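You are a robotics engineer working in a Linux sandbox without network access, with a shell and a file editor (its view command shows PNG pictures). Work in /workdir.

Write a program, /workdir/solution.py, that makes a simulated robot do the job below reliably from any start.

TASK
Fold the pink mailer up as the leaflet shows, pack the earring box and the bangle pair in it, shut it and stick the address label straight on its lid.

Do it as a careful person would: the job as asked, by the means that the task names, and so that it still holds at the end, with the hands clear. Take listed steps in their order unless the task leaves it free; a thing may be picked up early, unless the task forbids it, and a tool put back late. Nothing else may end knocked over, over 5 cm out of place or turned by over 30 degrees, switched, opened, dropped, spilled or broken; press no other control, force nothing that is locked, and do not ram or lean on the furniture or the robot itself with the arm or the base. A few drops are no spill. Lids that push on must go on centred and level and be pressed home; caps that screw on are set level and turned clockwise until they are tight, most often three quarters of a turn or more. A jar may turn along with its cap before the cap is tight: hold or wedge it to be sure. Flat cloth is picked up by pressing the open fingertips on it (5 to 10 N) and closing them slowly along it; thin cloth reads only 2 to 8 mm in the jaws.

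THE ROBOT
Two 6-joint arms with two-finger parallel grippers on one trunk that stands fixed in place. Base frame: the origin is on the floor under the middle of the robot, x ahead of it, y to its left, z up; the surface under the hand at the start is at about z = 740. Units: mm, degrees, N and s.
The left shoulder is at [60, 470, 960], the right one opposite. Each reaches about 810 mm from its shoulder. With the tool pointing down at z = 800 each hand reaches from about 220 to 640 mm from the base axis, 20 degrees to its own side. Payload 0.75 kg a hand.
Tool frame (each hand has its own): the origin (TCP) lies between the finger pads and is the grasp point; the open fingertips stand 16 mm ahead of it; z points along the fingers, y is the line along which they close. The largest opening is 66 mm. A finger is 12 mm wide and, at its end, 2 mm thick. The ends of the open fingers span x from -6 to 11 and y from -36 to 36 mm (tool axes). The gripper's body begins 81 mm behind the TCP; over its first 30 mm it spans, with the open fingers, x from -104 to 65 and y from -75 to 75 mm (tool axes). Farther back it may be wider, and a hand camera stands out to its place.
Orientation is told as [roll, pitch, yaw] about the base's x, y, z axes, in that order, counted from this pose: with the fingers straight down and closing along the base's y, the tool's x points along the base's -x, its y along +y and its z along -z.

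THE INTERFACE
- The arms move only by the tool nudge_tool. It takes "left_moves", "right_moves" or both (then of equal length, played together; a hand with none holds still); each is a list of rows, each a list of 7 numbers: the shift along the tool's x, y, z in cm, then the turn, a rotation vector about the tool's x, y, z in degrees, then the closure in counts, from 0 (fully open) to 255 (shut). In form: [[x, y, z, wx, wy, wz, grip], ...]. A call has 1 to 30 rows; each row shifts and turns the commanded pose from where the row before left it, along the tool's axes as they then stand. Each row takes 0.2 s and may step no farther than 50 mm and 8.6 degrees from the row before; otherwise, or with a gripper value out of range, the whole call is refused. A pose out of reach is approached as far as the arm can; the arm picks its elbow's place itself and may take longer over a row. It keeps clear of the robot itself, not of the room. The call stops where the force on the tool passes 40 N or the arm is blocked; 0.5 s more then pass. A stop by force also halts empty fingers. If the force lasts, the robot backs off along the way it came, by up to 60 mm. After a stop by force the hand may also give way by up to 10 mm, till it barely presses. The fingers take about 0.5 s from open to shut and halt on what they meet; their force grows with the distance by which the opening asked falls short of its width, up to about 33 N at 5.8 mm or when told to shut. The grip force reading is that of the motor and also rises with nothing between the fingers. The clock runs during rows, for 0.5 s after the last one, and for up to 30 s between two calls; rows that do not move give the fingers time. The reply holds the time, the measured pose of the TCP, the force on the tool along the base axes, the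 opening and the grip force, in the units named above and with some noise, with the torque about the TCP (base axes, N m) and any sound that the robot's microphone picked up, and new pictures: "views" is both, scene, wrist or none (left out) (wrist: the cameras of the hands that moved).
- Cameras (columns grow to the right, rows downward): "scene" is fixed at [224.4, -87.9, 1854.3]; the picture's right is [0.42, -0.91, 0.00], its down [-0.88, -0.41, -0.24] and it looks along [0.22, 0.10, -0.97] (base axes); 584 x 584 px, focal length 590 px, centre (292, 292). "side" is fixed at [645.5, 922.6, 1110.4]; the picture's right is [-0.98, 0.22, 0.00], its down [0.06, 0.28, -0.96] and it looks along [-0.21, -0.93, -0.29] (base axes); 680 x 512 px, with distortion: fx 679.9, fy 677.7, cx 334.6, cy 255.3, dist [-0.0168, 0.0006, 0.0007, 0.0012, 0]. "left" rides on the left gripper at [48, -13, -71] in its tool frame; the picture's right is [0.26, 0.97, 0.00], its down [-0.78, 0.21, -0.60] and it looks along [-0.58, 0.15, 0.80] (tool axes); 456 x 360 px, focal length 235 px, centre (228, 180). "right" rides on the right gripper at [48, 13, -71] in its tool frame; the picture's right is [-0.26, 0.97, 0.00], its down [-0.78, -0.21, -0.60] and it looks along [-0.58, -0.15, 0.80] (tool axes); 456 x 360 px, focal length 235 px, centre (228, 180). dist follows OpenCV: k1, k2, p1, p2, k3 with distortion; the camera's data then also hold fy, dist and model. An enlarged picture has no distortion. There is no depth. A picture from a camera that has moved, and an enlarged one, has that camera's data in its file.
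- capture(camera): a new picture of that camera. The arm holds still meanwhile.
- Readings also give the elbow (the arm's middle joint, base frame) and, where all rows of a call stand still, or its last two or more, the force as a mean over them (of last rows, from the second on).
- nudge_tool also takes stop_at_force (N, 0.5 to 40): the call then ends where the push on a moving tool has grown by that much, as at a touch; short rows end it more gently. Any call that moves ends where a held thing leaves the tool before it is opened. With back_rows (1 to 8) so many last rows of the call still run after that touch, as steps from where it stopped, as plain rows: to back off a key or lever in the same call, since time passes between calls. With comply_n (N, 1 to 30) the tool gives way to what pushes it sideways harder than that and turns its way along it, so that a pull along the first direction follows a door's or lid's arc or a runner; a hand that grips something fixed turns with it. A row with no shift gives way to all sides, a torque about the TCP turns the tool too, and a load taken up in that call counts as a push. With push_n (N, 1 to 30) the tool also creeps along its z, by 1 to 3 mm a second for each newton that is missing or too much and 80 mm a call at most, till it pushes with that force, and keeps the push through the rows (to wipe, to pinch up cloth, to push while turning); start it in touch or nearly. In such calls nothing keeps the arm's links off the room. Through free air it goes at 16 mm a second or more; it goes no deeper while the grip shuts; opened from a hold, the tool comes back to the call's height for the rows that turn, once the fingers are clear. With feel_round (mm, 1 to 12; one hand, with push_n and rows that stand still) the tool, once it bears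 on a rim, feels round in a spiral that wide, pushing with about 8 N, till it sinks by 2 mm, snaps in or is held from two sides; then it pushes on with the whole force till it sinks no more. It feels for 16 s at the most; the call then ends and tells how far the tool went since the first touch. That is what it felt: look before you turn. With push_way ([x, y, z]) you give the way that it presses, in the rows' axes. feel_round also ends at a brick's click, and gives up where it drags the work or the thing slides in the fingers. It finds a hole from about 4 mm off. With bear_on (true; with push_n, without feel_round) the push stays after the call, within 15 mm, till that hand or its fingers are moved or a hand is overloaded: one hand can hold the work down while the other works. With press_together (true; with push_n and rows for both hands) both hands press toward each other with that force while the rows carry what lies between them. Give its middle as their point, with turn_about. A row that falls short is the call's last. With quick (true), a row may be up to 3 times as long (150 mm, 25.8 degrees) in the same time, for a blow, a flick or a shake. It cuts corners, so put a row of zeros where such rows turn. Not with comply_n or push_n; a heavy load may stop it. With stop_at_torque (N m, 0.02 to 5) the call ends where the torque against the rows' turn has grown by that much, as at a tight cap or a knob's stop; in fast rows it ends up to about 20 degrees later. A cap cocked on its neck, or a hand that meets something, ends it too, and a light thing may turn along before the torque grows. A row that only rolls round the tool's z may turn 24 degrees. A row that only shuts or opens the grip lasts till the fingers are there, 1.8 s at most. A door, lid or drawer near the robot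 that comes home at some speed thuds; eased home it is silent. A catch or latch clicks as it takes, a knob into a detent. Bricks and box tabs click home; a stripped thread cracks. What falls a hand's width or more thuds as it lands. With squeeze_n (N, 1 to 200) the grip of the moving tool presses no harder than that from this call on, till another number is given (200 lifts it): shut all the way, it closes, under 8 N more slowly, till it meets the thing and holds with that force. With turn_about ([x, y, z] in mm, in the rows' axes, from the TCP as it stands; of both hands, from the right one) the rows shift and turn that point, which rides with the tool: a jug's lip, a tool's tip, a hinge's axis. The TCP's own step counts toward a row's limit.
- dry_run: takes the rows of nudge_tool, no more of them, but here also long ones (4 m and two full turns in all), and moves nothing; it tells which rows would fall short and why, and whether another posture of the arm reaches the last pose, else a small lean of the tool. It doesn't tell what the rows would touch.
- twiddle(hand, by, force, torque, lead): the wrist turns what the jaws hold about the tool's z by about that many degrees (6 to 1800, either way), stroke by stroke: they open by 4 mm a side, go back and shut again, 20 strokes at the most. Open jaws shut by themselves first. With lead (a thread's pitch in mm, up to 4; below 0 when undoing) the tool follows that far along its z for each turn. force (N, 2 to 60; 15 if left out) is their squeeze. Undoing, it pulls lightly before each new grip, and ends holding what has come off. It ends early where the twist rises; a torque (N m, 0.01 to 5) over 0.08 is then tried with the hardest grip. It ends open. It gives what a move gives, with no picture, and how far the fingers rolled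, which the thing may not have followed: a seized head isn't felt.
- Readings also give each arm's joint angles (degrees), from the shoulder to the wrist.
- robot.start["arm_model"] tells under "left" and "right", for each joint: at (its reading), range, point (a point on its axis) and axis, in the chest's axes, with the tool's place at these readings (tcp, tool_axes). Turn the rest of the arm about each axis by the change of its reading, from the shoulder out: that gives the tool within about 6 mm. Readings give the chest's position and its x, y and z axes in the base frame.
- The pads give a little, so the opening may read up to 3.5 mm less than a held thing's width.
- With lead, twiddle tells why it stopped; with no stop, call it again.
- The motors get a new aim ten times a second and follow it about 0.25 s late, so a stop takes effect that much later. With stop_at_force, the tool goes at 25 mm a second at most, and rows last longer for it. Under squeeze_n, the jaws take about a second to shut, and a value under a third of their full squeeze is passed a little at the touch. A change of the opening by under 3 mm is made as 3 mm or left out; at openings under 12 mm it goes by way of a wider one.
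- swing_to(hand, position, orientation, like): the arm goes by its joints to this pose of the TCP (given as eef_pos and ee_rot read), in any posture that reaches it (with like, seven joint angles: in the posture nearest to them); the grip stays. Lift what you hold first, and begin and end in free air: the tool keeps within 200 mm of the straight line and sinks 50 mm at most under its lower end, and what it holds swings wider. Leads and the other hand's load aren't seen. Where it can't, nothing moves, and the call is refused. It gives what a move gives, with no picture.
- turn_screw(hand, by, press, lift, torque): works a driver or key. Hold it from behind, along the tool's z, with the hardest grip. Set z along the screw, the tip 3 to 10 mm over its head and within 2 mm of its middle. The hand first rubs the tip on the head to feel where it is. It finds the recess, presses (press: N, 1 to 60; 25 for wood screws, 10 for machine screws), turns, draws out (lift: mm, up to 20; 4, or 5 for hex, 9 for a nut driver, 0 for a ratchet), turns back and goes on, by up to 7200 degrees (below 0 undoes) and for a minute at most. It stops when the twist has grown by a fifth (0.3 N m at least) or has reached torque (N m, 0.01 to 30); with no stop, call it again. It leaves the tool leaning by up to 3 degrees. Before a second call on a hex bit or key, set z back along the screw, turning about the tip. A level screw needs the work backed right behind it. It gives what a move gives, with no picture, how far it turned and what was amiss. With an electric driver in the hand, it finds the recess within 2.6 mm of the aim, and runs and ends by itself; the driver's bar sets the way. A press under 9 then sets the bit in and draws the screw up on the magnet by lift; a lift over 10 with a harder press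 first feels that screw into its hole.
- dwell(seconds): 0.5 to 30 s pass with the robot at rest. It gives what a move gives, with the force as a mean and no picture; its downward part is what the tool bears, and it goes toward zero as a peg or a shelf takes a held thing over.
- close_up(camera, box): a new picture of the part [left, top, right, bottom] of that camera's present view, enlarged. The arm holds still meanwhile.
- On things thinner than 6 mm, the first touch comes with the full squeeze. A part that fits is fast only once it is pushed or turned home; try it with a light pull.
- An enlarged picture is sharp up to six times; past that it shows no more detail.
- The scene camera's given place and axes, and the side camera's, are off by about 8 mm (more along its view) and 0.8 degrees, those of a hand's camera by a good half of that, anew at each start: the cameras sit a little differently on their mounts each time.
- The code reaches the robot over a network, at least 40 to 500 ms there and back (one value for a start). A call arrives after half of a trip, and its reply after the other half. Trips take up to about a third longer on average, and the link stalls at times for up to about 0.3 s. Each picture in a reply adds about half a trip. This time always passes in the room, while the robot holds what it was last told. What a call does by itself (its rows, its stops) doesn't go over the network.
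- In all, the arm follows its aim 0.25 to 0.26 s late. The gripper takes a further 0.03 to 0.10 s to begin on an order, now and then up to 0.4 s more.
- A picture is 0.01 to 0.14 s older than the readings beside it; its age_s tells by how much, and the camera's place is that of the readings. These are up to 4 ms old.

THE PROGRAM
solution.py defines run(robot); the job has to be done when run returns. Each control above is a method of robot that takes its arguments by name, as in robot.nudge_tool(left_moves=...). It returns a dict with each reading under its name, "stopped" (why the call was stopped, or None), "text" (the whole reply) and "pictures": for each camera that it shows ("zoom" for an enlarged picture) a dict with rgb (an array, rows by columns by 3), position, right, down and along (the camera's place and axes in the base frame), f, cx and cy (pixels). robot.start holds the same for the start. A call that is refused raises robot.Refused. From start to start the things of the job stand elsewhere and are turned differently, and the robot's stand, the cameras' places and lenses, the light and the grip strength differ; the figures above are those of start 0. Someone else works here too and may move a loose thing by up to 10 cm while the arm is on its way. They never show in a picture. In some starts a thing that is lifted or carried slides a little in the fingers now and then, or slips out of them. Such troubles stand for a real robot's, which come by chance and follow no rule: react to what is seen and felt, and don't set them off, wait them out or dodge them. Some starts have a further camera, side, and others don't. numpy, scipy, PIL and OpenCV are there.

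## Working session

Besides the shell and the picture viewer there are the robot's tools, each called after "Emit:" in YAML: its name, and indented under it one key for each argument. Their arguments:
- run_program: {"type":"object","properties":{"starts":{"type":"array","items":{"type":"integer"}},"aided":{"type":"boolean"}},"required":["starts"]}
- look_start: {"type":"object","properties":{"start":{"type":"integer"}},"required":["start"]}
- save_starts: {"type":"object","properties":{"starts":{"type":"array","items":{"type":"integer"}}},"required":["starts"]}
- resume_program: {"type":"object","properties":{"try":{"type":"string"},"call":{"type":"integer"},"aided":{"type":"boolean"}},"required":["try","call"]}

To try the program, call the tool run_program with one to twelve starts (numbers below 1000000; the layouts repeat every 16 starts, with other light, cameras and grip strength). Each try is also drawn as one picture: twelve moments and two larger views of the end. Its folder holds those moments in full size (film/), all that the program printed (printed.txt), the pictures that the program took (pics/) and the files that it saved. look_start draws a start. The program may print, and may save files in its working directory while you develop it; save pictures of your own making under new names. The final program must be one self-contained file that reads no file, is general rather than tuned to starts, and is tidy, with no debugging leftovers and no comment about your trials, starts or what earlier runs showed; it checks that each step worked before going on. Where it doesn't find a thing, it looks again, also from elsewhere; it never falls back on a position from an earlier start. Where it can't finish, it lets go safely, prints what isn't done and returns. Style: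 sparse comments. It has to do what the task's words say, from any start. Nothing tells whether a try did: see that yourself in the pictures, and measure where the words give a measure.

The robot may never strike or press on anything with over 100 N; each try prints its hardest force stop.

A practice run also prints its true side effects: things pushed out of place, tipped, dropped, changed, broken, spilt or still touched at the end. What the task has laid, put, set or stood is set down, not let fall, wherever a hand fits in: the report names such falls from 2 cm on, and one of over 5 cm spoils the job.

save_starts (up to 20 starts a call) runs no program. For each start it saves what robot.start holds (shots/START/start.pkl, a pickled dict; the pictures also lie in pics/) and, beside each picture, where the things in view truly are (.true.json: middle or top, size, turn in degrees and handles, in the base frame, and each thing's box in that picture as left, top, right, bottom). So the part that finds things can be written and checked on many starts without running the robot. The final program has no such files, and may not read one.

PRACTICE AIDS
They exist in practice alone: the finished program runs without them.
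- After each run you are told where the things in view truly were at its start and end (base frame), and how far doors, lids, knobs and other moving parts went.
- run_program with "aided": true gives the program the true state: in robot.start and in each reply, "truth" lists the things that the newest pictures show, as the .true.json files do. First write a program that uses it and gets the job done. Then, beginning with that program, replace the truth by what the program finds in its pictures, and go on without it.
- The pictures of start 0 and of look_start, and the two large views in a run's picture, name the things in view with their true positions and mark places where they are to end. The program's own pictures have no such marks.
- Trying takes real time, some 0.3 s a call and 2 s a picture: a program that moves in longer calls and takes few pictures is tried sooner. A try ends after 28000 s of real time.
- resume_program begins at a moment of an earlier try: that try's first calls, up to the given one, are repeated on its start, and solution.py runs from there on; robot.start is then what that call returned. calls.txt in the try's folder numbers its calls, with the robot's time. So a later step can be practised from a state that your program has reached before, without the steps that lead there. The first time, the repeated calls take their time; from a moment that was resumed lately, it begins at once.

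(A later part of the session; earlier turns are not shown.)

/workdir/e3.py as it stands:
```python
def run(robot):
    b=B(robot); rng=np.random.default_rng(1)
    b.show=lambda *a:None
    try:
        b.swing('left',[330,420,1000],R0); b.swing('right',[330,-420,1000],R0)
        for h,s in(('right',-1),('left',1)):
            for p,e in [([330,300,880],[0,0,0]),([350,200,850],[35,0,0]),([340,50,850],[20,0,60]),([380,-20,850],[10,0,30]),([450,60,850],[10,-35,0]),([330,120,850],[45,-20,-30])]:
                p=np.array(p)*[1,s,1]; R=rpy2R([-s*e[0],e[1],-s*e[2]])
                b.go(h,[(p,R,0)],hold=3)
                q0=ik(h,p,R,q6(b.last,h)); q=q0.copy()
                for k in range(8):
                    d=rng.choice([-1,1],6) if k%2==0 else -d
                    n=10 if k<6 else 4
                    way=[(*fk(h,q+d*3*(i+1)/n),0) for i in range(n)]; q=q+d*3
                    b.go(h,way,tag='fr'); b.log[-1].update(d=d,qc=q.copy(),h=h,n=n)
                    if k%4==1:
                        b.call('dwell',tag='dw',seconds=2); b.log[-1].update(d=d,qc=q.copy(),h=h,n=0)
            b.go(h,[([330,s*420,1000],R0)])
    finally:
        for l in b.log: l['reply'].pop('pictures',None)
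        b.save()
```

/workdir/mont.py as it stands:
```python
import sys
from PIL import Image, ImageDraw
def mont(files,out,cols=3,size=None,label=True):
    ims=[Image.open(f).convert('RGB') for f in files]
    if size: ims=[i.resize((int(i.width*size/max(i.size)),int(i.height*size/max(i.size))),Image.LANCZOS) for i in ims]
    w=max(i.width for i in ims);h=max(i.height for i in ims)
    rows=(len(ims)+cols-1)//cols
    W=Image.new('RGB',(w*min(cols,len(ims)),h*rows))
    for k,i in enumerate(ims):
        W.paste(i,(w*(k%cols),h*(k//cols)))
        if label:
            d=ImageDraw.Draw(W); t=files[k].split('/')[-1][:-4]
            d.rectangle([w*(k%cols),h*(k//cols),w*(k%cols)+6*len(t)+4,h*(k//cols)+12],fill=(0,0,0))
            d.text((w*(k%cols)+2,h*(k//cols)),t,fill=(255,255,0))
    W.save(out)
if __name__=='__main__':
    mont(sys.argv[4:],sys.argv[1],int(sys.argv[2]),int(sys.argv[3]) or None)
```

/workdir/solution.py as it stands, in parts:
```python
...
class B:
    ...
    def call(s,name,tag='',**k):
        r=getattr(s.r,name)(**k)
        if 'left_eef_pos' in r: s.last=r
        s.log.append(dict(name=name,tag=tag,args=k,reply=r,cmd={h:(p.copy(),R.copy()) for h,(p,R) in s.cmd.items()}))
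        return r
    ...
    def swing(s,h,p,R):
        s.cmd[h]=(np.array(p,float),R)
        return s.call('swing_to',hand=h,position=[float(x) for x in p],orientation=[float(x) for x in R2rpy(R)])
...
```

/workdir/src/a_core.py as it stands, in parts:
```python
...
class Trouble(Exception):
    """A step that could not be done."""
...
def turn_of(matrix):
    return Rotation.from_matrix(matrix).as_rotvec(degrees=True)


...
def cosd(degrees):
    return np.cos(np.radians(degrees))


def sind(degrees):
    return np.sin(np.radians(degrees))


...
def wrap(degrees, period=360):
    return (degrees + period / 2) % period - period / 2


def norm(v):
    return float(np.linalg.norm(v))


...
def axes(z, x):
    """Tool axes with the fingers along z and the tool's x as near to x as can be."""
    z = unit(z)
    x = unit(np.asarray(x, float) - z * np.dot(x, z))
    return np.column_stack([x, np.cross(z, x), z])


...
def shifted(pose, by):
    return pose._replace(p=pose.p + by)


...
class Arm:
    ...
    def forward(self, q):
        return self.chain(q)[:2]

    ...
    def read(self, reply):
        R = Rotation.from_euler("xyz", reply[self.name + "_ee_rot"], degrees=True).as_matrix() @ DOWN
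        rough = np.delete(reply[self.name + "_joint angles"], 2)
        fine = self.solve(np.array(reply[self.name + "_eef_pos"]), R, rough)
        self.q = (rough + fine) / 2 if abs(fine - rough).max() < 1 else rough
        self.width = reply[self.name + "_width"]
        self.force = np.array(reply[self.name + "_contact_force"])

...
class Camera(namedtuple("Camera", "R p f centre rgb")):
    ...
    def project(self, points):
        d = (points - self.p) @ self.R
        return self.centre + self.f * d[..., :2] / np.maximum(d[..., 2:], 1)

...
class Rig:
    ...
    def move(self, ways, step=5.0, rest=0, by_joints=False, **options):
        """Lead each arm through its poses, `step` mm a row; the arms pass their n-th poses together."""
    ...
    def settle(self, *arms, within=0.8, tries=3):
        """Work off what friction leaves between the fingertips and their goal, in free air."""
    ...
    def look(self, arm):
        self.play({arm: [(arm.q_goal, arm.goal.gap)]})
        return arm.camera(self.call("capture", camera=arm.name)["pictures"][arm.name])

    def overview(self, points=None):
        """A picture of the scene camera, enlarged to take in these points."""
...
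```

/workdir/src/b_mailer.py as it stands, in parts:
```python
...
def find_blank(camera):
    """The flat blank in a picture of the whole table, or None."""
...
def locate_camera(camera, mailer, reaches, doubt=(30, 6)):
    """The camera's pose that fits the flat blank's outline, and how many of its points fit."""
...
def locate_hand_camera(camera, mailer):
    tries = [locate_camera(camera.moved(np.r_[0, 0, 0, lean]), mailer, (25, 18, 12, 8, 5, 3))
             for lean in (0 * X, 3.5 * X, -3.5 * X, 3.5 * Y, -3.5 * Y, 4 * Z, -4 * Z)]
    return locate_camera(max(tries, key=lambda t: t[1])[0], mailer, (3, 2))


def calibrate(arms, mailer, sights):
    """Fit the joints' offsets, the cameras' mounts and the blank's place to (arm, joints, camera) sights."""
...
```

```bash
cd /workdir && mkdir -p old && mv an*.py e1.py e2.py e3.py geo.py a.png b.png m0.png m1.png cal*.pkl old/ && cat > src/c_job.py <<'E'


# ---------------------------------------------------------------- the job

class Job:
    def __init__(self, rig):
        self.rig = rig
        self.left, self.right = rig.arms
        self.mailer = None

    def pose(self, point, z, x, gap=0.0):
        """A pose told in the mailer's own axes."""
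        return Pose(self.mailer.at(point), self.mailer.R @ axes(z, x), gap)

    def parked(self, arm, gap=OPEN):
        return Pose(np.array([330.0, 400 * arm.side, 960]), DOWN, gap)

    def survey(self):
        """Find the blank, and calibrate the arms and cameras on it."""
        rig = self.rig
        for arm in rig.arms:
            rig.swing(arm, self.parked(arm))
        scene = rig.overview()
        self.mailer = find_blank(scene)
        if self.mailer is None:
            raise Trouble("the flat mailer is not to be seen")
        sights = []
        for arm in rig.arms:
            s = arm.side
            for roll, pitch, yaw, height in [(0, 0, 0, 160), (30, 0, 60, 130), (0, 0, 60, 150), (0, -25, 0, 140),
                                             (0, 0, -60, 150), (30, 0, -30, 130), (40, 0, 0, 110)]:
                R = Rotation.from_euler("xyz", [-s * roll, pitch, -s * yaw], degrees=True).as_matrix() @ DOWN
                gaze = R @ arm.mount[0][:, 2]
                p = self.mailer.at([0, 25, height]) - 0.45 * height * (gaze / -gaze[2] + Z)
                try:
                    rig.move({arm: Pose(p, R, OPEN)}, step=25, by_joints=True)
                except Trouble:
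                    continue
                camera, count = locate_hand_camera(rig.look(arm), self.mailer)
                if count > 60:
                    sights.append((arm, arm.q, camera))
            rig.move({arm: self.parked(arm)}, step=25, by_joints=True)
        self.sights = sights
        self.mailer = calibrate(rig.arms, self.mailer, sights)
        rig.scene = locate_camera(scene, self.mailer, (16, 12, 8, 5, 3, 2), (8, 0.8))[0]
E
cat > dev.py <<'E'


# ================= development layer
import pickle, io, base64, zlib, sys, traceback, time
np.set_printoptions(precision=1, suppress=True, linewidth=200)
LOG = []
NCALL = [0]
TRUTH = {}
_call = Rig.call


def _logged(self, name, **k):
    NCALL[0] += 1
    try:
        r = _call(self, name, **k)
    except Exception as e:
        LOG.append(dict(n=NCALL[0], name=name, refused=str(e)))
        raise
    e = dict(n=NCALL[0], name=name, args=k, reply={a: b for a, b in r.items() if a != 'pictures'},
             here={a.name: tuple(a.here) for a in self.arms}, goal={a.name: tuple(a.goal) for a in self.arms},
             q={a.name: a.q.copy() for a in self.arms}, cams={})
    for c, pic in (r.get('pictures') or {}).items():
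        cam = Camera.of(pic)
        if c in ('left', 'right'):
            cam = getattr(self, c).camera(pic)
        elif c == 'scene' or k.get('camera') == 'scene':
            cam = cam._replace(R=self.scene.R, p=self.scene.p)
        e['cams'][c] = tuple(cam._replace(rgb=None))
    tr = r.get('truth')
    if tr and r.get('pictures'):
        for t in (tr['things'] if isinstance(tr, dict) else tr):
            TRUTH[t['name']] = dict(t, n=NCALL[0])
    LOG.append(e)
    return r


Rig.call = _logged
SHORT = {'front wall': 'F', 'back wall': 'B', 'lid': 'lid', 'tuck flap': 'tuck'}
for _s in ('left', 'right'):
    for _a, _b in [('outer wall', 'o'), ('wall top', 't'), ('inner wall', 'i'), ('front ear', 'fe'), ('back ear', 'be'), ('lid wing', 'w')]:
        SHORT[f'{_s} {_a}'] = _s[0].upper() + _b


def note(*a):
    with open('notes.txt', 'a') as f:
        print(f'[{NCALL[0]}]', *a, file=f)


def arms_note(job, tag=''):
    out = []
    for a in job.rig.arms:
        if job.mailer is not None and norm(job.mailer.own(a.here.p)) < 330:
            out.append(f'{a.name[0].upper()} at {job.mailer.own(a.here.p)} miss {a.miss @ job.mailer.R} w {a.width} F {a.force @ job.mailer.R}')
    snd = [l for l in LOG[-1].get('reply', {}).get('text', '').split('\n') if l and not l.startswith(('left_', 'right_', 'chest', 't:'))] if LOG else ''
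    note(tag, ' | '.join(out), snd or '')


def peek(job, tag='', cams=('side',)):
    n0 = NCALL[0]
    arms_note(job, tag)
    for c in cams:
        if c == 'side':
            cam = Camera.of(job.side_pic)
            px = cam.project(job.mailer.at([0, 20, 50]))
            h = 170 * cam.f / norm(cam.p - job.mailer.at([0, 0, 0]))
            x0, y0 = np.clip(px[0] - 1.2 * h, 0, 680 - 2.4 * h), np.clip(px[1] - .9 * h, 0, 512 - 1.8 * h)
            job.rig.call('close_up', camera='side', box=[int(x0), int(y0), int(x0 + 2.4 * h), int(y0 + 1.8 * h)])
        elif c == 'scene':
            job.rig.overview(job.mailer.at([[-220, -120, 0], [220, -120, 0], [-150, 200, 0], [150, 200, 0]]))
        else:
            job.rig.call('capture', camera=c)
    s = ' '.join(f"{SHORT.get(k[12:], k[12:])}={v['now']:.0f}" for k, v in sorted(TRUTH.items()) if v['n'] > n0 and 'now' in v and abs(v['now']) >= 1)
    m = TRUTH.get('pink mailer')
    note('   truth:', s, '| mailer', m and m['n'] > n0 and (job.mailer.own(m['centre']), round(wrap(m['yaw'] - job.mailer.yaw), 1), m.get('tilt')))


class _P(pickle.Pickler):
    def persistent_id(self, o):
        if isinstance(o, type) and globals().get(o.__name__) is o and o.__module__ == Job.__module__:
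            return 'c:' + o.__name__
        if o is ROBOT[0]:
            return 'robot'
        if isinstance(o, np.ndarray) and o.ndim == 3 and o.dtype == np.uint8 and o.size > 1e5:
            return 'img:%d,%d,%d' % o.shape


class _U(pickle.Unpickler):
    def persistent_load(self, i):
        if i == 'robot':
            return ROBOT[0]
        if i.startswith('img:'):
            return np.zeros([int(v) for v in i[4:].split(',')], np.uint8)
        return globals()[i[2:]]


ROBOT = [None]


def checkpoint(job, name):
    b = io.BytesIO()
    job.rig.heard = ''
    _P(b).dump((NCALL[0], job))
    open(f'state_{name}.pkl', 'wb').write(b.getvalue())
    open('states.txt', 'a').write(f'{name} {NCALL[0]}\n')


def run(robot):
    ROBOT[0] = robot
    try:
        if STATE:
            NCALL[0], job = _U(io.BytesIO(zlib.decompress(base64.b64decode(STATE)))).load()
        else:
            job = Job(Rig(robot))
            job.side_pic = robot.start['pictures'].get('side')
        try:
            experiment(job)
        finally:
            checkpoint(job, 'end')
    except Exception:
        note(traceback.format_exc())
        print(traceback.format_exc()[-600:])
    finally:
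        pickle.dump(LOG, open('log.pkl', 'wb'))
E
cat > build.py <<'E'
"""build.py EXPERIMENT.py [RUN_DIR STATE] | build.py final"""
import sys,glob,base64,zlib
src=''.join(open(f).read() for f in sorted(glob.glob('src/[a-y]_*.py')))
if sys.argv[1]=='final':
    out=src+open('src/z_main.py').read()
else:
    st=''
    if len(sys.argv)>2:
        st=base64.b64encode(zlib.compress(open(f'runs/{sys.argv[2]}/state_{sys.argv[3]}.pkl','rb').read())).decode()
        print([l.strip() for l in open(f'runs/{sys.argv[2]}/states.txt') if l.split()[0]==sys.argv[3]])
    out=src+open('dev.py').read()+f'\nSTATE="{st}"\n'+open(sys.argv[1]).read()
compile(out,'solution.py','exec')
open('solution.py','w').write(out)
E
mkdir -p x && cat > x/e1.py <<'E'
def experiment(job):
    job.survey()
    m=job.mailer
    note(m.x,m.y,m.yaw,len(job.sights),[a.offset for a in job.rig.arms])
    peek(job,'surveyed',('scene',))
    checkpoint(job,'survey')
E
python3 build.py x/e1.py
```

```text
(no output)
```

Emit:
run_program:
  starts: [3,10]
  aided: true

```text
start 3: the program ran to its end; ended at 58 s after 39 calls; force stops 0; side effects: none; picture: runs/006_start3/film.png
truly, at the start (base frame, mm): pink mailer middle [362.0, 34.0, 741.0], turned -92.0 degrees; earring box middle [585.0, 383.0, 760.0], turned -49.0 degrees; pink mailer inside top [366.0, 33.0, 743.0], turned -92.0 degrees; bangle pair middle [499.0, 322.0, 761.0], turned -55.0 degrees; address label middle [447.0, -332.0, 815.0], turned -85.0 degrees; pink mailer left inner wall middle [369.0, 217.0, 741.0], turned to -0.0 degrees (shut 90.0, open 0.0); pink mailer left wall top middle [368.0, 183.0, 741.0], turned to -0.0 degrees (shut 90.0, open 0.0); pink mailer left outer wall middle [366.0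, 148.0, 741.0], turned to -0.0 degrees (shut 90.0, open 0.0); pink mailer left front ear middle [284.0, 139.0, 741.0], turned to -0.0 degrees (shut 90.0, open 0.0); pink mailer left back ear middle [447.0, 133.0, 741.0], turned to 0.0 degrees (shut 90.0, open 0.0); pink mailer left lid wing middle [530.0, 122.0, 741.0], turned to 0.0 degrees (shut 90.0, open 0.0); pink mailer front wall middle [279.0, 37.0, 741.0], turned to 0.0 degrees (shut 90.0, open 0.0); pink mailer right front ear middle [277.0, -66.0, 741.0], turned to -0.0 degrees (shut 90.0, open 0.0); pink mailer back wall middle [445.0, 30.0, 741.0], turned to -0.0 degrees (shut 90.0, open 0.0); order board middle [540.0, 351.0, 745.0], turned -55.0 degrees; pink mailer right outer wall middle [358.0, -81.0, 741.0], turned to -0.0 degrees (shut 90.0, open 0.0)
truly, at the end (base frame, mm): pink mailer middle [362.0, 34.0, 741.0], turned -92.0 degrees; earring box middle [585.0, 383.0, 760.0], turned -49.0 degrees; pink mailer inside top [366.0, 33.0, 743.0], turned -92.0 degrees; bangle pair middle [499.0, 322.0, 761.0], turned -55.0 degrees; address label middle [447.0, -332.0, 815.0], turned -85.0 degrees; label feeder middle [494.0, -328.0, 777.0], turned -85.0 degrees; pink mailer left inner wall middle [369.0, 217.0, 741.0], turned to -0.0 degrees (shut 90.0, open 0.0); order board middle [540.0, 351.0, 745.0], turned -55.0 degrees; pink mailer left wall top middle [368.0, 183.0, 741.0], turned to -0.0 degrees (shut 90.0, open 0.0); pink mailer right inner wall middle [355.0, -150.0, 741.0], turned to -0.0 degrees (shut 90.0, open 0.0); pink mailer left outer wall middle [366.0, 148.0, 741.0], turned to -0.0 degrees (shut 90.0, open 0.0); pink mailer left front ear middle [284.0, 139.0, 741.0], turned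 to -0.0 degrees (shut 90.0, open 0.0); pink mailer right wall top middle [356.0, -116.0, 741.0], turned to -0.0 degrees (shut 90.0, open 0.0); pink mailer left back ear middle [447.0, 133.0, 741.0], turned to 0.0 degrees (shut 90.0, open 0.0); pink mailer right outer wall middle [358.0, -81.0, 741.0], turned to -0.0 degrees (shut 90.0, open 0.0); pink mailer right front ear middle [277.0, -66.0, 741.0], turned to -0.0 degrees (shut 90.0, open 0.0)
truly, parts that move: pink mailer left inner wall turns from 90 (shut) to 0 (open) degrees: -0 at the start, -0 to -0 on the way, -0 at the end; pink mailer left wall top turns from 90 (shut) to 0 (open) degrees: -0 at the start, -0 to -0 on the way, -0 at the end; pink mailer left outer wall turns from 90 (shut) to 0 (open) degrees: -0 at the start, -0 to -0 on the way, -0 at the end; pink mailer left front ear turns from 90 (shut) to 0 (open) degrees: -0 at the start, -0 to -0 on the way, -0 at the end; pink mailer left back ear turns from 90 (shut) to 0 (open) degrees: 0 at the start, 0 to 0 on the way, 0 at the end; pink mailer left lid wing turns from 90 (shut) to 0 (open) degrees: 0 at the start, 0 to 0 on the way, 0 at the end; pink mailer front wall turns from 90 (shut) to 0 (open) degrees: 0 at the start, 0 to 0 on the way, 0 at the end; pink mailer right front ear turns from 90 (shut) to 0 (open) degrees: -0 at the start, -0 to -0 on the way, -0 at the end

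start 10: the program ran to its end; ended at 68 s after 48 calls; force stops 0; side effects: none; picture: runs/006_start10/film.png
truly, at the start (base frame, mm): pink mailer middle [293.0, 7.0, 741.0], turned -88.0 degrees; earring box middle [357.0, 300.0, 760.0], turned 118.0 degrees; pink mailer inside top [297.0, 7.0, 743.0], turned -88.0 degrees; bangle pair middle [454.0, 339.0, 761.0], turned 112.0 degrees; address label middle [402.0, -362.0, 815.0], turned -100.0 degrees; order board middle [408.0, 320.0, 745.0], turned 112.0 degrees; pink mailer left inner wall middle [286.0, 191.0, 741.0], turned to -0.0 degrees (shut 90.0, open 0.0); pink mailer left wall top middle [287.0, 157.0, 741.0], turned to -0.0 degrees (shut 90.0, open 0.0); pink mailer left back ear middle [371.0, 113.0, 741.0], turned to 0.0 degrees (shut 90.0, open 0.0); pink mailer right back ear middle [378.0, -92.0, 741.0], turned to 0.0 degrees (shut 90.0, open 0.0); pink mailer right outer wall middle [297.0, -108.0, 741.0], turned to -0.0 degrees (shut 90.0, open 0.0); pink mailer right wall top middle [299.0, -142.0, 741.0], turned to -0.0 degrees (shut 90.0, open 0.0); pink mailer left outer wall middle [289.0, 122.0, 741.0], turned to -0.0 degrees (shut 90.0, open 0.0); pink mailer right inner wall middle [300.0, -176.0, 741.0], turned to -0.0 degrees (shut 90.0, open 0.0); pink mailer left lid wing middle [454.0, 108.0, 741.0], turned to 0.0 degrees (shut 90.0, open 0.0); pink mailer back wall middle [376.0, 10.0, 741.0], turned to -0.0 degrees (shut 90.0, open 0.0)
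truly, at the end (base frame, mm): pink mailer middle [293.0, 7.0, 741.0], turned -88.0 degrees; earring box middle [357.0, 300.0, 760.0], turned 118.0 degrees; pink mailer inside top [297.0, 7.0, 743.0], turned -88.0 degrees; bangle pair middle [454.0, 339.0, 761.0], turned 112.0 degrees; address label middle [402.0, -362.0, 815.0], turned -100.0 degrees; label feeder middle [449.0, -370.0, 777.0], turned -100.0 degrees; order board middle [408.0, 320.0, 745.0], turned 112.0 degrees; pink mailer left inner wall middle [286.0, 191.0, 741.0], turned to -0.0 degrees (shut 90.0, open 0.0); pink mailer right inner wall middle [300.0, -176.0, 741.0], turned to -0.0 degrees (shut 90.0, open 0.0); pink mailer left wall top middle [287.0, 157.0, 741.0], turned to -0.0 degrees (shut 90.0, open 0.0); pink mailer right wall top middle [299.0, -142.0, 741.0], turned to -0.0 degrees (shut 90.0, open 0.0); pink mailer left outer wall middle [289.0, 122.0, 741.0], turned to -0.0 degrees (shut 90.0, open 0.0); pink mailer left back ear middle [371.0, 113.0, 741.0], turned to 0.0 degrees (shut 90.0, open 0.0); pink mailer right outer wall middle [297.0, -108.0, 741.0], turned to -0.0 degrees (shut 90.0, open 0.0); pink mailer right back ear middle [378.0, -92.0, 741.0], turned to 0.0 degrees (shut 90.0, open 0.0); pink mailer left lid wing middle [454.0, 108.0, 741.0], turned to 0.0 degrees (shut 90.0, open 0.0)
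truly, parts that move: pink mailer left inner wall turns from 90 (shut) to 0 (open) degrees: -0 at the start, -0 to -0 on the way, -0 at the end; pink mailer left wall top turns from 90 (shut) to 0 (open) degrees: -0 at the start, -0 to -0 on the way, -0 at the end; pink mailer left back ear turns from 90 (shut) to 0 (open) degrees: 0 at the start, 0 to 0 on the way, 0 at the end; pink mailer right back ear turns from 90 (shut) to 0 (open) degrees: 0 at the start, 0 to 0 on the way, 0 at the end; pink mailer right outer wall turns from 90 (shut) to 0 (open) degrees: -0 at the start, -0 to -0 on the way, -0 at the end; pink mailer right wall top turns from 90 (shut) to 0 (open) degrees: -0 at the start, -0 to -0 on the way, -0 at the end; pink mailer left outer wall turns from 90 (shut) to 0 (open) degrees: -0 at the start, -0 to -0 on the way, -0 at the end; pink mailer right inner wall turns from 90 (shut) to 0 (open) degrees: -0 at the start, -0 to -0 on the way, -0 at the end
```

```bash
cd /workdir && cat runs/006_start*/notes.txt; cat runs/006_start3/states.txt; tail -3 runs/006_start3/calls.txt; ls runs/006_start3/pics | head -40; python3 mont.py a.png 4 400 runs/006_start3/pics/*_left.png runs/006_start3/pics/*_right.png runs/006_start3/pics/*_scene.png runs/006_start3/pics/*zoom.png
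```

```text
[47] 293.48786053476044 5.8388958993568725 -87.99184157357095 14 [array([-0.3, -0.2,  0.3,  1.2, -0.5, -5.2]), array([-0.4,  0.1, -0. , -0. ,  1. ,  3.3])]
[47] surveyed  ["right joints allow a turn about the tool's z of: [160.0, -190.0]"]
[48]    truth:  | mailer (array([-1.2, -0.4,  1. ]), np.float64(-0.0), 0)
[38] 355.171786439266 33.63980888972081 -92.0479868566926 11 [array([ 1. , -0.1,  0.4, -2.5,  1.1,  1. ]), array([ 0.9,  0.1,  0.2, -2.1,  0.9,  0.5])]
[38] surveyed  ["right joints allow a turn about the tool's z of: [160.0, -190.0]"]
[39]    truth:  | mailer (array([-0.6,  6.8,  1. ]), np.float64(0.0), 0)
survey 39
end 39
37 52.1 s capture
38 56.8 s nudge_tool
39 57.7 s close_up
000_left.json
000_left.png
000_right.json
000_right.png
000_scene.json
000_scene.png
000_side.json
000_side.png
003_scene.json
003_scene.png
007_left.json
007_left.png
010_left.json
010_left.png
014_left.json
014_left.png
018_left.json
018_left.png
021_left.json
021_left.png
025_left.json
025_left.png
030_right.json
030_right.png
033_right.json
033_right.png
037_right.json
037_right.png
040_right.json
040_right.png
044_right.json
044_right.png
047_zoom.json
047_zoom.png
```

View /workdir/a.png

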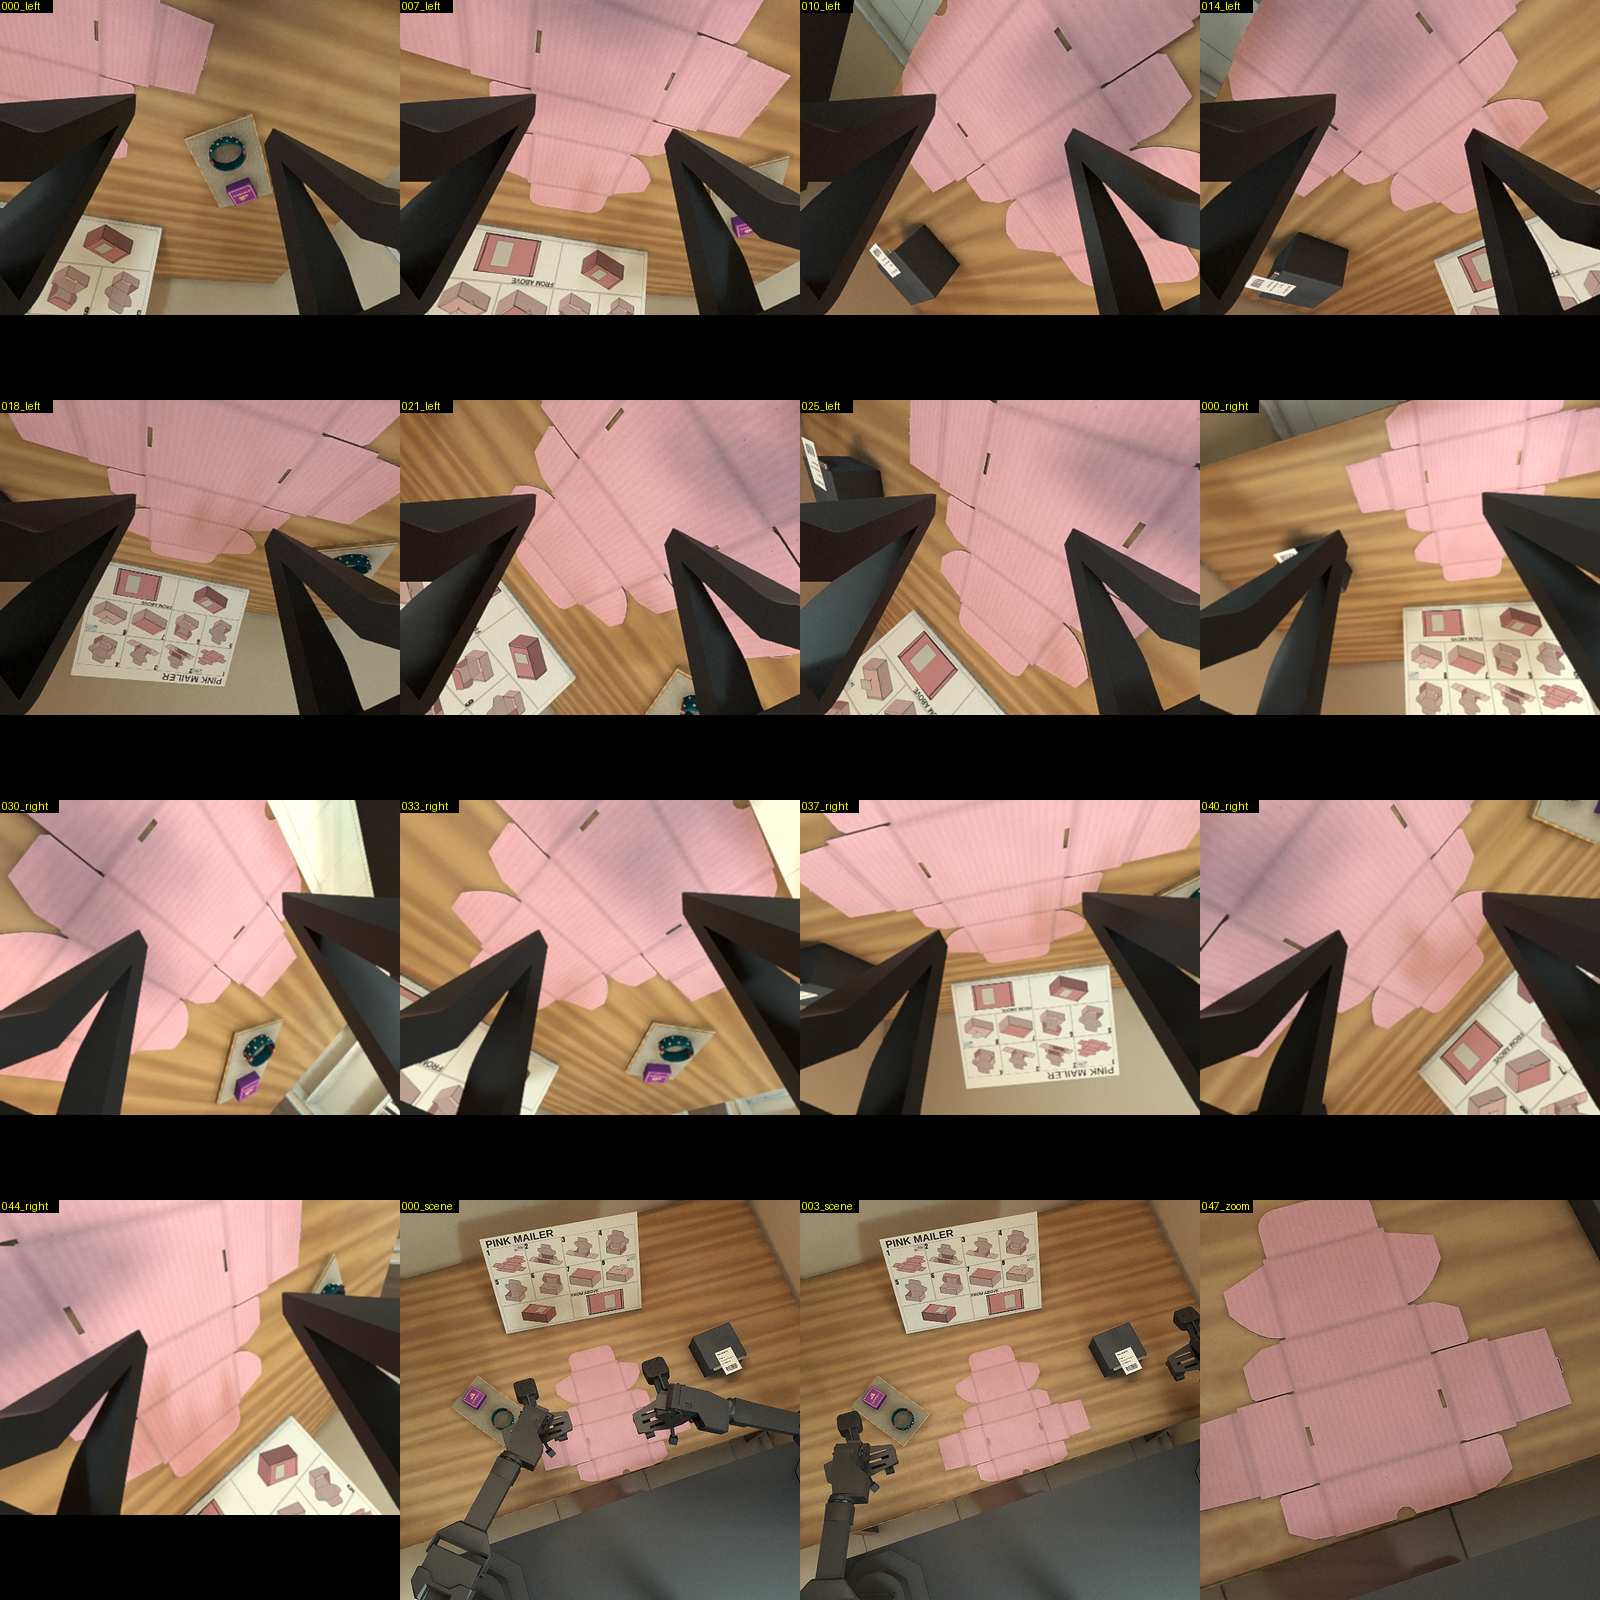

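```bash
cd /workdir && cat > off.py <<'E'
import glob,json
exec(''.join(open(f).read() for f in sorted(glob.glob('/workdir/src/[a-y]_*.py')))+open('/workdir/dev.py').read())
from PIL import Image
def state(run,name='end'):
    ROBOT[0]=object()
    return _U(open(f'/workdir/runs/{run}/state_{name}.pkl','rb')).load()[1]
def log(run): return pickle.load(open(f'/workdir/runs/{run}/log.pkl','rb'))
def shots(run):
    """(log entry, camera name, Camera with rgb) for the pictures that the program took"""
    L=log(run); files=sorted(f for f in glob.glob(f'/workdir/runs/{run}/pics/*.png') if '/000_' not in f)
    out=[(e,c,Camera(*v)) for e in L if 'cams' in e for c,v in e['cams'].items()]
    files=files[len(files)-len(out):]
    return [(e,c,cam._replace(rgb=np.array(Image.open(f).convert('RGB')))) for (e,c,cam),f in zip(out,files)]
def save(name,rgb): Image.fromarray(np.uint8(np.clip(np.nan_to_num(rgb),0,255))).save(name)
E
cat > t1.py <<'E'
exec(open('off.py').read())
np.set_printoptions(precision=2)
for run,tr in [('006_start3',(362,34,-92)),('006_start10',(293,7,-88))]:
    job=state(run); m=job.mailer
    st=pickle.load(open(f'shots/{run.split("start")[1]}/start.pkl','rb'))
    print(run,m.x,m.y)
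    scene=[c for e,n,c in shots(run) if n=='scene'][0]; m0=find_blank(scene)
    for arm,q,cam in job.sights:
        p,R=arm.forward(q+arm.offset)
        print(arm.name,q.round(0),m.at(m0.own(cam.p))-p-R@arm.mount[1],turn_of(m.R@m0.R.T@cam.R@(R@arm.mount[0]).T))
    for a in job.rig.arms:
        b=Arm(a.name,st); print(a.offset,a.mount[1]-b.mount[1],turn_of(a.mount[0]@b.mount[0].T))
    print(job.rig.scene.p-scene.p,turn_of(job.rig.scene.R@scene.R.T))
E
python3 t1.py; cat old/an4.py
```

```text
006_start3 355.171786439266 33.63980888972081
left [57. 41. 55.  0. 84. 57.] [ 0.13  0.23 -0.23] [-0.08  0.03  0.04]
left [ 38.  46.  57.  28.  89. -25.] [ 0.02 -0.41  0.67] [ 0.05 -0.02  0.09]
left [53. 34. 69.  0. 76. -7.] [ 0.34 -0.16  0.4 ] [0.1  0.16 0.01]
left [ 73.  30.  82. -27.  63.  84.] [ 0.15  0.07 -0.02] [ 0.05  0.1  -0.06]
left [55. 22. 99.  5. 28. 81.] [-0.36 -0.59 -0.61] [ 0.09 -0.16  0.07]
left [ 42.  25. 106.  57.  35.  -3.] [-0.27  0.01  0.16] [ 0.03 -0.15  0.06]
right [ 43.  61.  29.  29.  99. -15.] [0.   0.15 1.1 ] [-0.09 -0.06 -0.05]
right [57. 46. 47.  0. 87. -3.] [0.42 0.44 0.3 ] [-0.09  0.09  0.07]
right [ 75.  42.  61. -26.  72.  81.] [ 0.11 -0.2  -0.48] [-0.1   0.15 -0.05]
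right [59. 31. 85.  0. 34. 89.] [-0.57  0.19 -0.65] [ 0.02 -0.22 -0.15]
right [48. 31. 94. 51. 34. 10.] [-0.    0.19  0.07] [ 0.04 -0.19 -0.07]
[ 1.03 -0.13  0.36 -2.48  1.12  0.96] [-1.7  -1.47 -1.62] [ 0.27 -0.38 -0.  ]
[ 0.94  0.14  0.2  -2.09  0.91  0.49] [-0.71 -4.84  2.14] [ 0.24 -0.84  0.02]
[-17.03  -2.11  -5.53] [0.09 0.08 0.17]
006_start10 293.48786053476044 5.8388958993568725
left [66. 35. 65. -0. 80. 66.] [-0.43  0.22 -0.2 ] [-0.04 -0.05 -0.08]
left [ 45.  36.  76.  30.  78. -23.] [ 0.31 -0.12  0.88] [0.1  0.04 0.01]
left [62. 28. 79. -0. 72.  2.] [-0.07 -0.1  -0.08] [ 0.06  0.03 -0.01]
left [ 83.  30.  82. -27.  67.  93.] [ 0.31 -0.19 -0.93] [ 0.12 -0.01  0.04]
left [ 64.  48.  45.  -0.  87. 124.] [-0.03  0.13  0.5 ] [-0.14 -0.01 -0.01]
left [ 66.  19. 106.  -7.  26. 101.] [-0.36 -0.   -0.24] [-0.02 -0.09  0.02]
left [ 52.  19. 115.  64.  26.  -2.] [ 0.24 -0.01  0.15] [ 0.03 -0.01  0.09]
right [67. 41. 55. -0. 84. 67.] [-0.52  0.41 -0.03] [ 0.01 -0.01  0.04]
right [ 47.  39.  70.  30.  80. -20.] [0.21 0.12 0.98] [-0.08 -0.   -0.07]
right [63. 33. 72. -0. 75.  3.] [-0.11  0.04  0.13] [-0.11  0.04 -0.08]
right [ 83.  35.  73. -26.  71.  92.] [ 0.16 -0.09 -1.63] [-0.07 -0.14 -0.04]
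right [ 65.  58.  24.  -0.  98. 124.] [-0.36 -0.15  0.54] [ 0.16 -0.02  0.09]
right [ 68.  22. 100.  -8.  28. 103.] [ 0.44 -0.14 -0.28] [ 0.02 -0.01 -0.05]
right [ 55.  21. 111.  60.  25.   4.] [ 0.16 -0.1  -0.33] [ 0.04 -0.14  0.03]
[-0.26 -0.24  0.33  1.23 -0.53 -5.21] [ 5.17 -0.03 -8.82] [0.13 0.52 0.04]
[-0.4   0.08 -0.   -0.02  0.99  3.28] [-4.5  -3.03  8.63] [-0.16  0.07  0.03]
[-12.79   6.16  -0.36] [-0.78 -0.53 -0.35]
from kin import *
from scipy.optimize import least_squares
np.set_printoptions(precision=2,suppress=True,linewidth=200)
def grav(h,q):
    p,R,P,A=chain(h,q); o,e,w=P[1],P[2],P[3]; f=(w-e)/300
    u=(e-o); 
    ms=[(0.8,o+u*.72,1),(0.79,e+f*106,2),(0.32,e+f*251,3),(0.41,w+R[:,2]*47,4),(0.115,w+R[:,2]*109,5),(0.42,w+R@[-34,0,95],5),(0.17,w+R[:,2]*150,5)]
    return np.array([sum(A[j]@np.cross(c-P[j],[0,0,-9.81e-3*m]) for m,c,k in ms if k>=j) for j in range(6)])
if __name__=='__main__':
  for s in (3,10,1):
    D=pickle.load(open(f'cal{s}.pkl','rb'))
    for h in('left','right'):
        d=[x for x in D if x[0]==h]
        Cm=np.mean([x[3].T@x[4] for x in d],0); u,_,v=np.linalg.svd(Cm); Cm=u@v; tm=np.mean([x[3].T@(x[5]-x[2]) for x in d],0)
        qs=[ik(h,x[5]-x[4]@Cm.T@tm,x[4]@Cm.T,x[1]) for x in d]; G=[grav(h,q) for q in qs]
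        for name,pri in [('off',[2,0,0,0]),('off+flex',[2,1,0,0]),('off+flex+play',[2,1,1,0]),('off+flex+play+sin',[2,1,1,1])]:
            sig=np.r_[[pri[0]]*6,[pri[1]]*6,[pri[2]]*6,[pri[3]]*12,[4]*3,[.5]*3,.4,.4,.2,.3]
            def res(y):
                x=y*sig; r=[]
                for q,g,e in zip(qs,G,d):
                    p,R=fk(h,q+x[:6]+x[6:12]*g+x[12:18]*np.tanh(g/.05)+x[18:24]*np.sin(np.radians(q))+x[24:30]*np.cos(np.radians(q)))
                    t=p+R@(tm+x[30:33]); C=R@rv(x[33:36])@Cm
                    m=np.array([300,0,743]); W=rv([0,0,x[39]])
                    r+=[(W@(e[7]-m)+m+x[36:39]-t)/.3,vr(W@e[6]@C.T)/.1]
                return np.r_[np.concatenate(r),y]
            r=least_squares(res,np.zeros(len(sig))); x=r.x*sig; f=r.fun[:-len(sig)].reshape(-1,6)
            print(s,h,len(d),name,'rms',(f[:,:3].std()*.3).round(2),(f[:,3:].std()*.1).round(2),'off',x[:6],'flex',x[7:11],'play',x[13:18],'cam',x[30:36])
```

```bash
cd /workdir && cat > t2.py <<'E'
exec(open('off.py').read())
ims=[]
for run in ('006_start3','006_start10'):
    job=state(run); S=shots(run)
    for a in job.rig.arms:
        cs=[c for e,n,c in S if n==a.name]
        im=np.max([c.rgb for c in cs],0); im=(np.clip(im/200.,0,1)**.6*255).astype(np.uint8)
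        cam=cs[0]._replace(R=a.mount[0],p=a.mount[1])
        for s in (-1,1):
            pts=np.array([[-1.5,33*s,16],[8.5,33*s,16],[8.5,35*s,16],[-6,33*s,0],[11,33*s,0]]); px=cam.project(pts)
            c=px[1].astype(int)-40
            z=cv2.resize(im[c[1]:c[1]+80,c[0]:c[0]+80],None,fx=5,fy=5,interpolation=cv2.INTER_CUBIC)
            for p in px: cv2.circle(z,tuple(((p-c)*5).astype(int)),3,(0,255,0),-1)
            ims.append(z)
save('a.png',np.vstack([np.hstack(ims[:4]),np.hstack(ims[4:])]))
E
python3 t2.py
```

```text
(no output)
```

View /workdir/a.png

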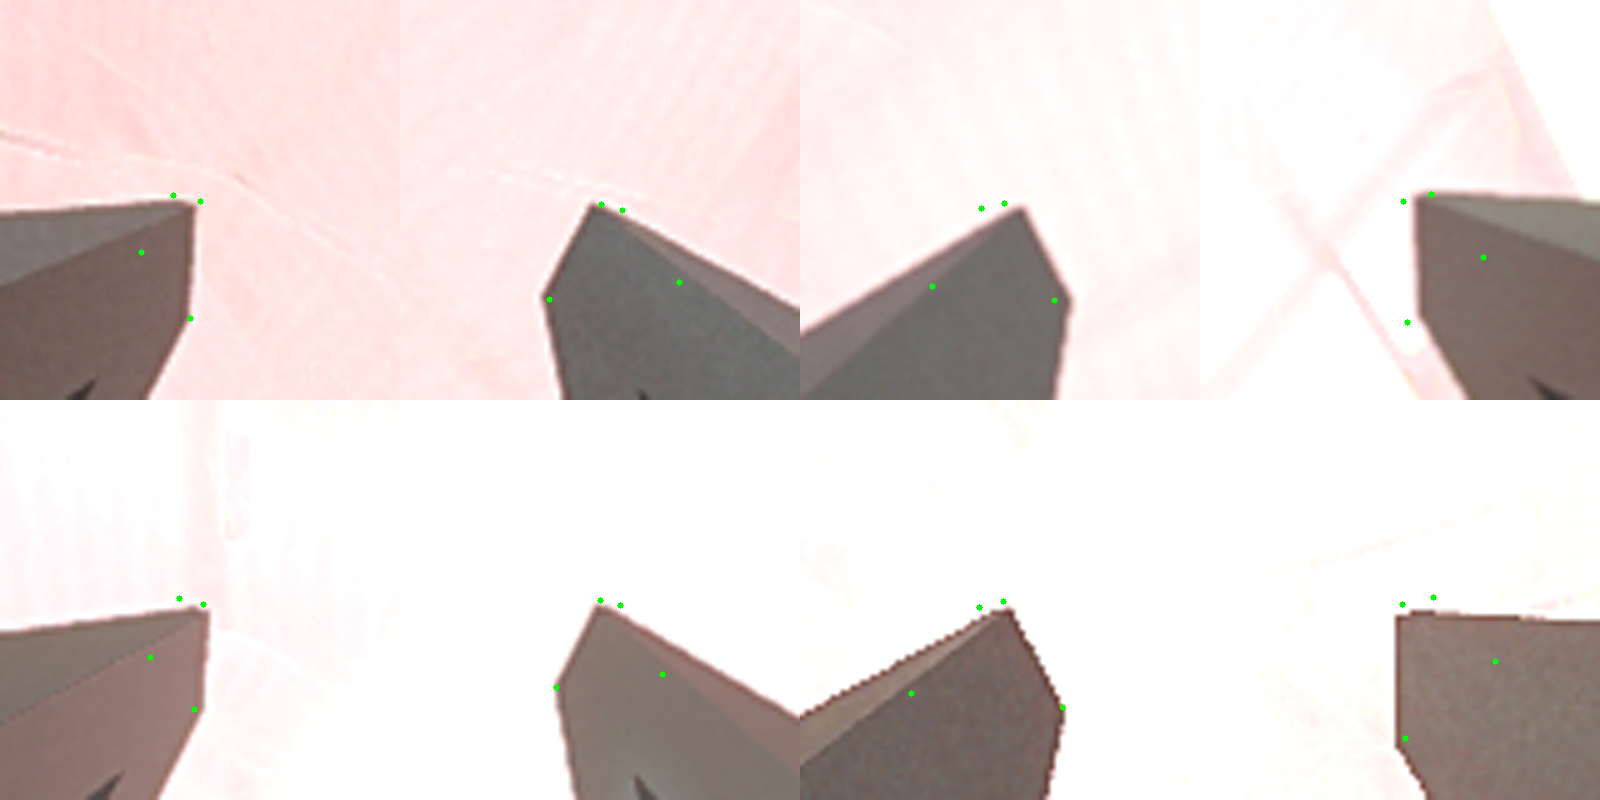

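```bash
cd /workdir && cat > x/h.py <<'E'
def finger(job, point, z, x, gap, toward):
    P = job.pose(point, z, x, gap)
    y = P.R[:, 1] * np.sign(P.R[:, 1] @ job.mailer.R @ np.array(toward, float))
    return shifted(P, -y * gap / 2)
def tilt(e, az):
    return np.array([cosd(e) * cosd(az), cosd(e) * sind(az), -sind(e)])
E
cat > x/e2.py <<'E'
def experiment(job):
    rig=job.rig; L,R=job.left,job.right
    hold=lambda z: job.pose([-30,0,z],tilt(70,0),-Y,0)
    sc=lambda x,z,e=38: finger(job,[x,25,z],tilt(e,180),-Y,40,-Z)
    rig.move({L:hold(60),R:sc(228,60)},step=25,by_joints=True)
    rig.move({L:hold(10),R:sc(222,8)},step=10); rig.settle(L,R); arms_note(job,'above')
    rig.move({L:hold(-3),R:sc(222,0)},step=3); peek(job,'down',('side','right'))
    checkpoint(job,'down')
    rig.move({R:sc(209,0)},step=2); peek(job,'pushed',('right',))
    rig.move({R:sc(207,10)},step=2); peek(job,'lifted',('side','right'))
    checkpoint(job,'lifted')
    for a in (20,45):
        rig.move({R:sc(83+115*cosd(a),115*sind(a))},step=5); peek(job,f'a{a}',('side','scene'))
E
cat x/h.py x/e2.py > x/_.py; python3 build.py x/_.py 006_start3 survey
```

```text
['survey 39']
```

Emit:
resume_program:
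  try: "006_start3"
  call: 39
  aided: true

```text
start 3: the program ran to its end; ended at 79 s after 19 calls; force stops 0; side effects: mailer is still touched; picture: runs/007_start3/film.png
truly, at the start (base frame, mm): pink mailer middle [362.0, 34.0, 741.0], turned -92.0 degrees; earring box middle [585.0, 383.0, 760.0], turned -49.0 degrees; pink mailer inside top [366.0, 33.0, 743.0], turned -92.0 degrees; bangle pair middle [499.0, 322.0, 761.0], turned -55.0 degrees; address label middle [447.0, -332.0, 815.0], turned -85.0 degrees; pink mailer left inner wall middle [369.0, 217.0, 741.0], turned to -0.0 degrees (shut 90.0, open 0.0); pink mailer left wall top middle [368.0, 183.0, 741.0], turned to -0.0 degrees (shut 90.0, open 0.0); pink mailer left outer wall middle [366.0, 148.0, 741.0], turned to -0.0 degrees (shut 90.0, open 0.0); pink mailer left front ear middle [284.0, 139.0, 741.0], turned to -0.0 degrees (shut 90.0, open 0.0); pink mailer left back ear middle [447.0, 133.0, 741.0], turned to 0.0 degrees (shut 90.0, open 0.0); pink mailer left lid wing middle [530.0, 122.0, 741.0], turned to 0.0 degrees (shut 90.0, open 0.0); pink mailer front wall middle [279.0, 37.0, 741.0], turned to 0.0 degrees (shut 90.0, open 0.0); pink mailer right front ear middle [277.0, -66.0, 741.0], turned to -0.0 degrees (shut 90.0, open 0.0); pink mailer back wall middle [445.0, 30.0, 741.0], turned to -0.0 degrees (shut 90.0, open 0.0); order board middle [540.0, 351.0, 745.0], turned -55.0 degrees; pink mailer right outer wall middle [358.0, -81.0, 741.0], turned to -0.0 degrees (shut 90.0, open 0.0)
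truly, at the end (base frame, mm): pink mailer middle [367.0, 32.0, 741.0], turned -91.0 degrees; earring box middle [585.0, 383.0, 760.0], turned -49.0 degrees; pink mailer inside top [371.0, 32.0, 743.0], turned -91.0 degrees; bangle pair middle [499.0, 322.0, 761.0], turned -55.0 degrees; address label middle [447.0, -332.0, 815.0], turned -85.0 degrees; pink mailer left outer wall middle [369.0, 147.0, 742.0], turned to 0.5 degrees (shut 90.0, open 0.0); pink mailer back wall middle [451.0, 31.0, 741.0], turned to 0.0 degrees (shut 90.0, open 0.0); pink mailer front wall middle [285.0, 34.0, 742.0], turned to 0.1 degrees (shut 90.0, open 0.0); pink mailer left back ear middle [451.0, 134.0, 742.0], turned to 0.0 degrees (shut 90.0, open 0.0); pink mailer right inner wall middle [364.0, -151.0, 746.0], turned to 10.4 degrees (shut 90.0, open 0.0); pink mailer right wall top middle [365.0, -117.0, 742.0], turned to -1.7 degrees (shut 90.0, open 0.0); pink mailer left front ear middle [288.0, 136.0, 742.0], turned to 0.0 degrees (shut 90.0, open 0.0); pink mailer left wall top middle [370.0, 182.0, 742.0], turned to -0.0 degrees (shut 90.0, open 0.0); pink mailer right outer wall middle [366.0, -83.0, 742.0], turned to 0.2 degrees (shut 90.0, open 0.0); pink mailer right back ear middle [447.0, -72.0, 742.0], turned to 0.0 degrees (shut 90.0, open 0.0); pink mailer left inner wall middle [371.0, 216.0, 742.0], turned to -0.0 degrees (shut 90.0, open 0.0)
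truly, parts that move: pink mailer left inner wall turns from 90 (shut) to 0 (open) degrees: -0 at the start, -0 to -0 on the way, -0 at the end; pink mailer left wall top turns from 90 (shut) to 0 (open) degrees: -0 at the start, -0 to -0 on the way, -0 at the end; pink mailer left outer wall turns from 90 (shut) to 0 (open) degrees: -0 at the start, -0 to 0.5 on the way, 0.5 at the end; pink mailer left front ear turns from 90 (shut) to 0 (open) degrees: -0 at the start, -0 to -0 on the way, 0 at the end; pink mailer left back ear turns from 90 (shut) to 0 (open) degrees: 0 at the start, 0 to 0 on the way, 0 at the end; pink mailer left lid wing turns from 90 (shut) to 0 (open) degrees: 0 at the start, 0 to 0 on the way, 0 at the end; pink mailer front wall turns from 90 (shut) to 0 (open) degrees: 0 at the start, 0 to 0.1 on the way, 0.1 at the end; pink mailer right front ear turns from 90 (shut) to 0 (open) degrees: -0 at the start, -0 to -0 on the way, -0 at the end
```

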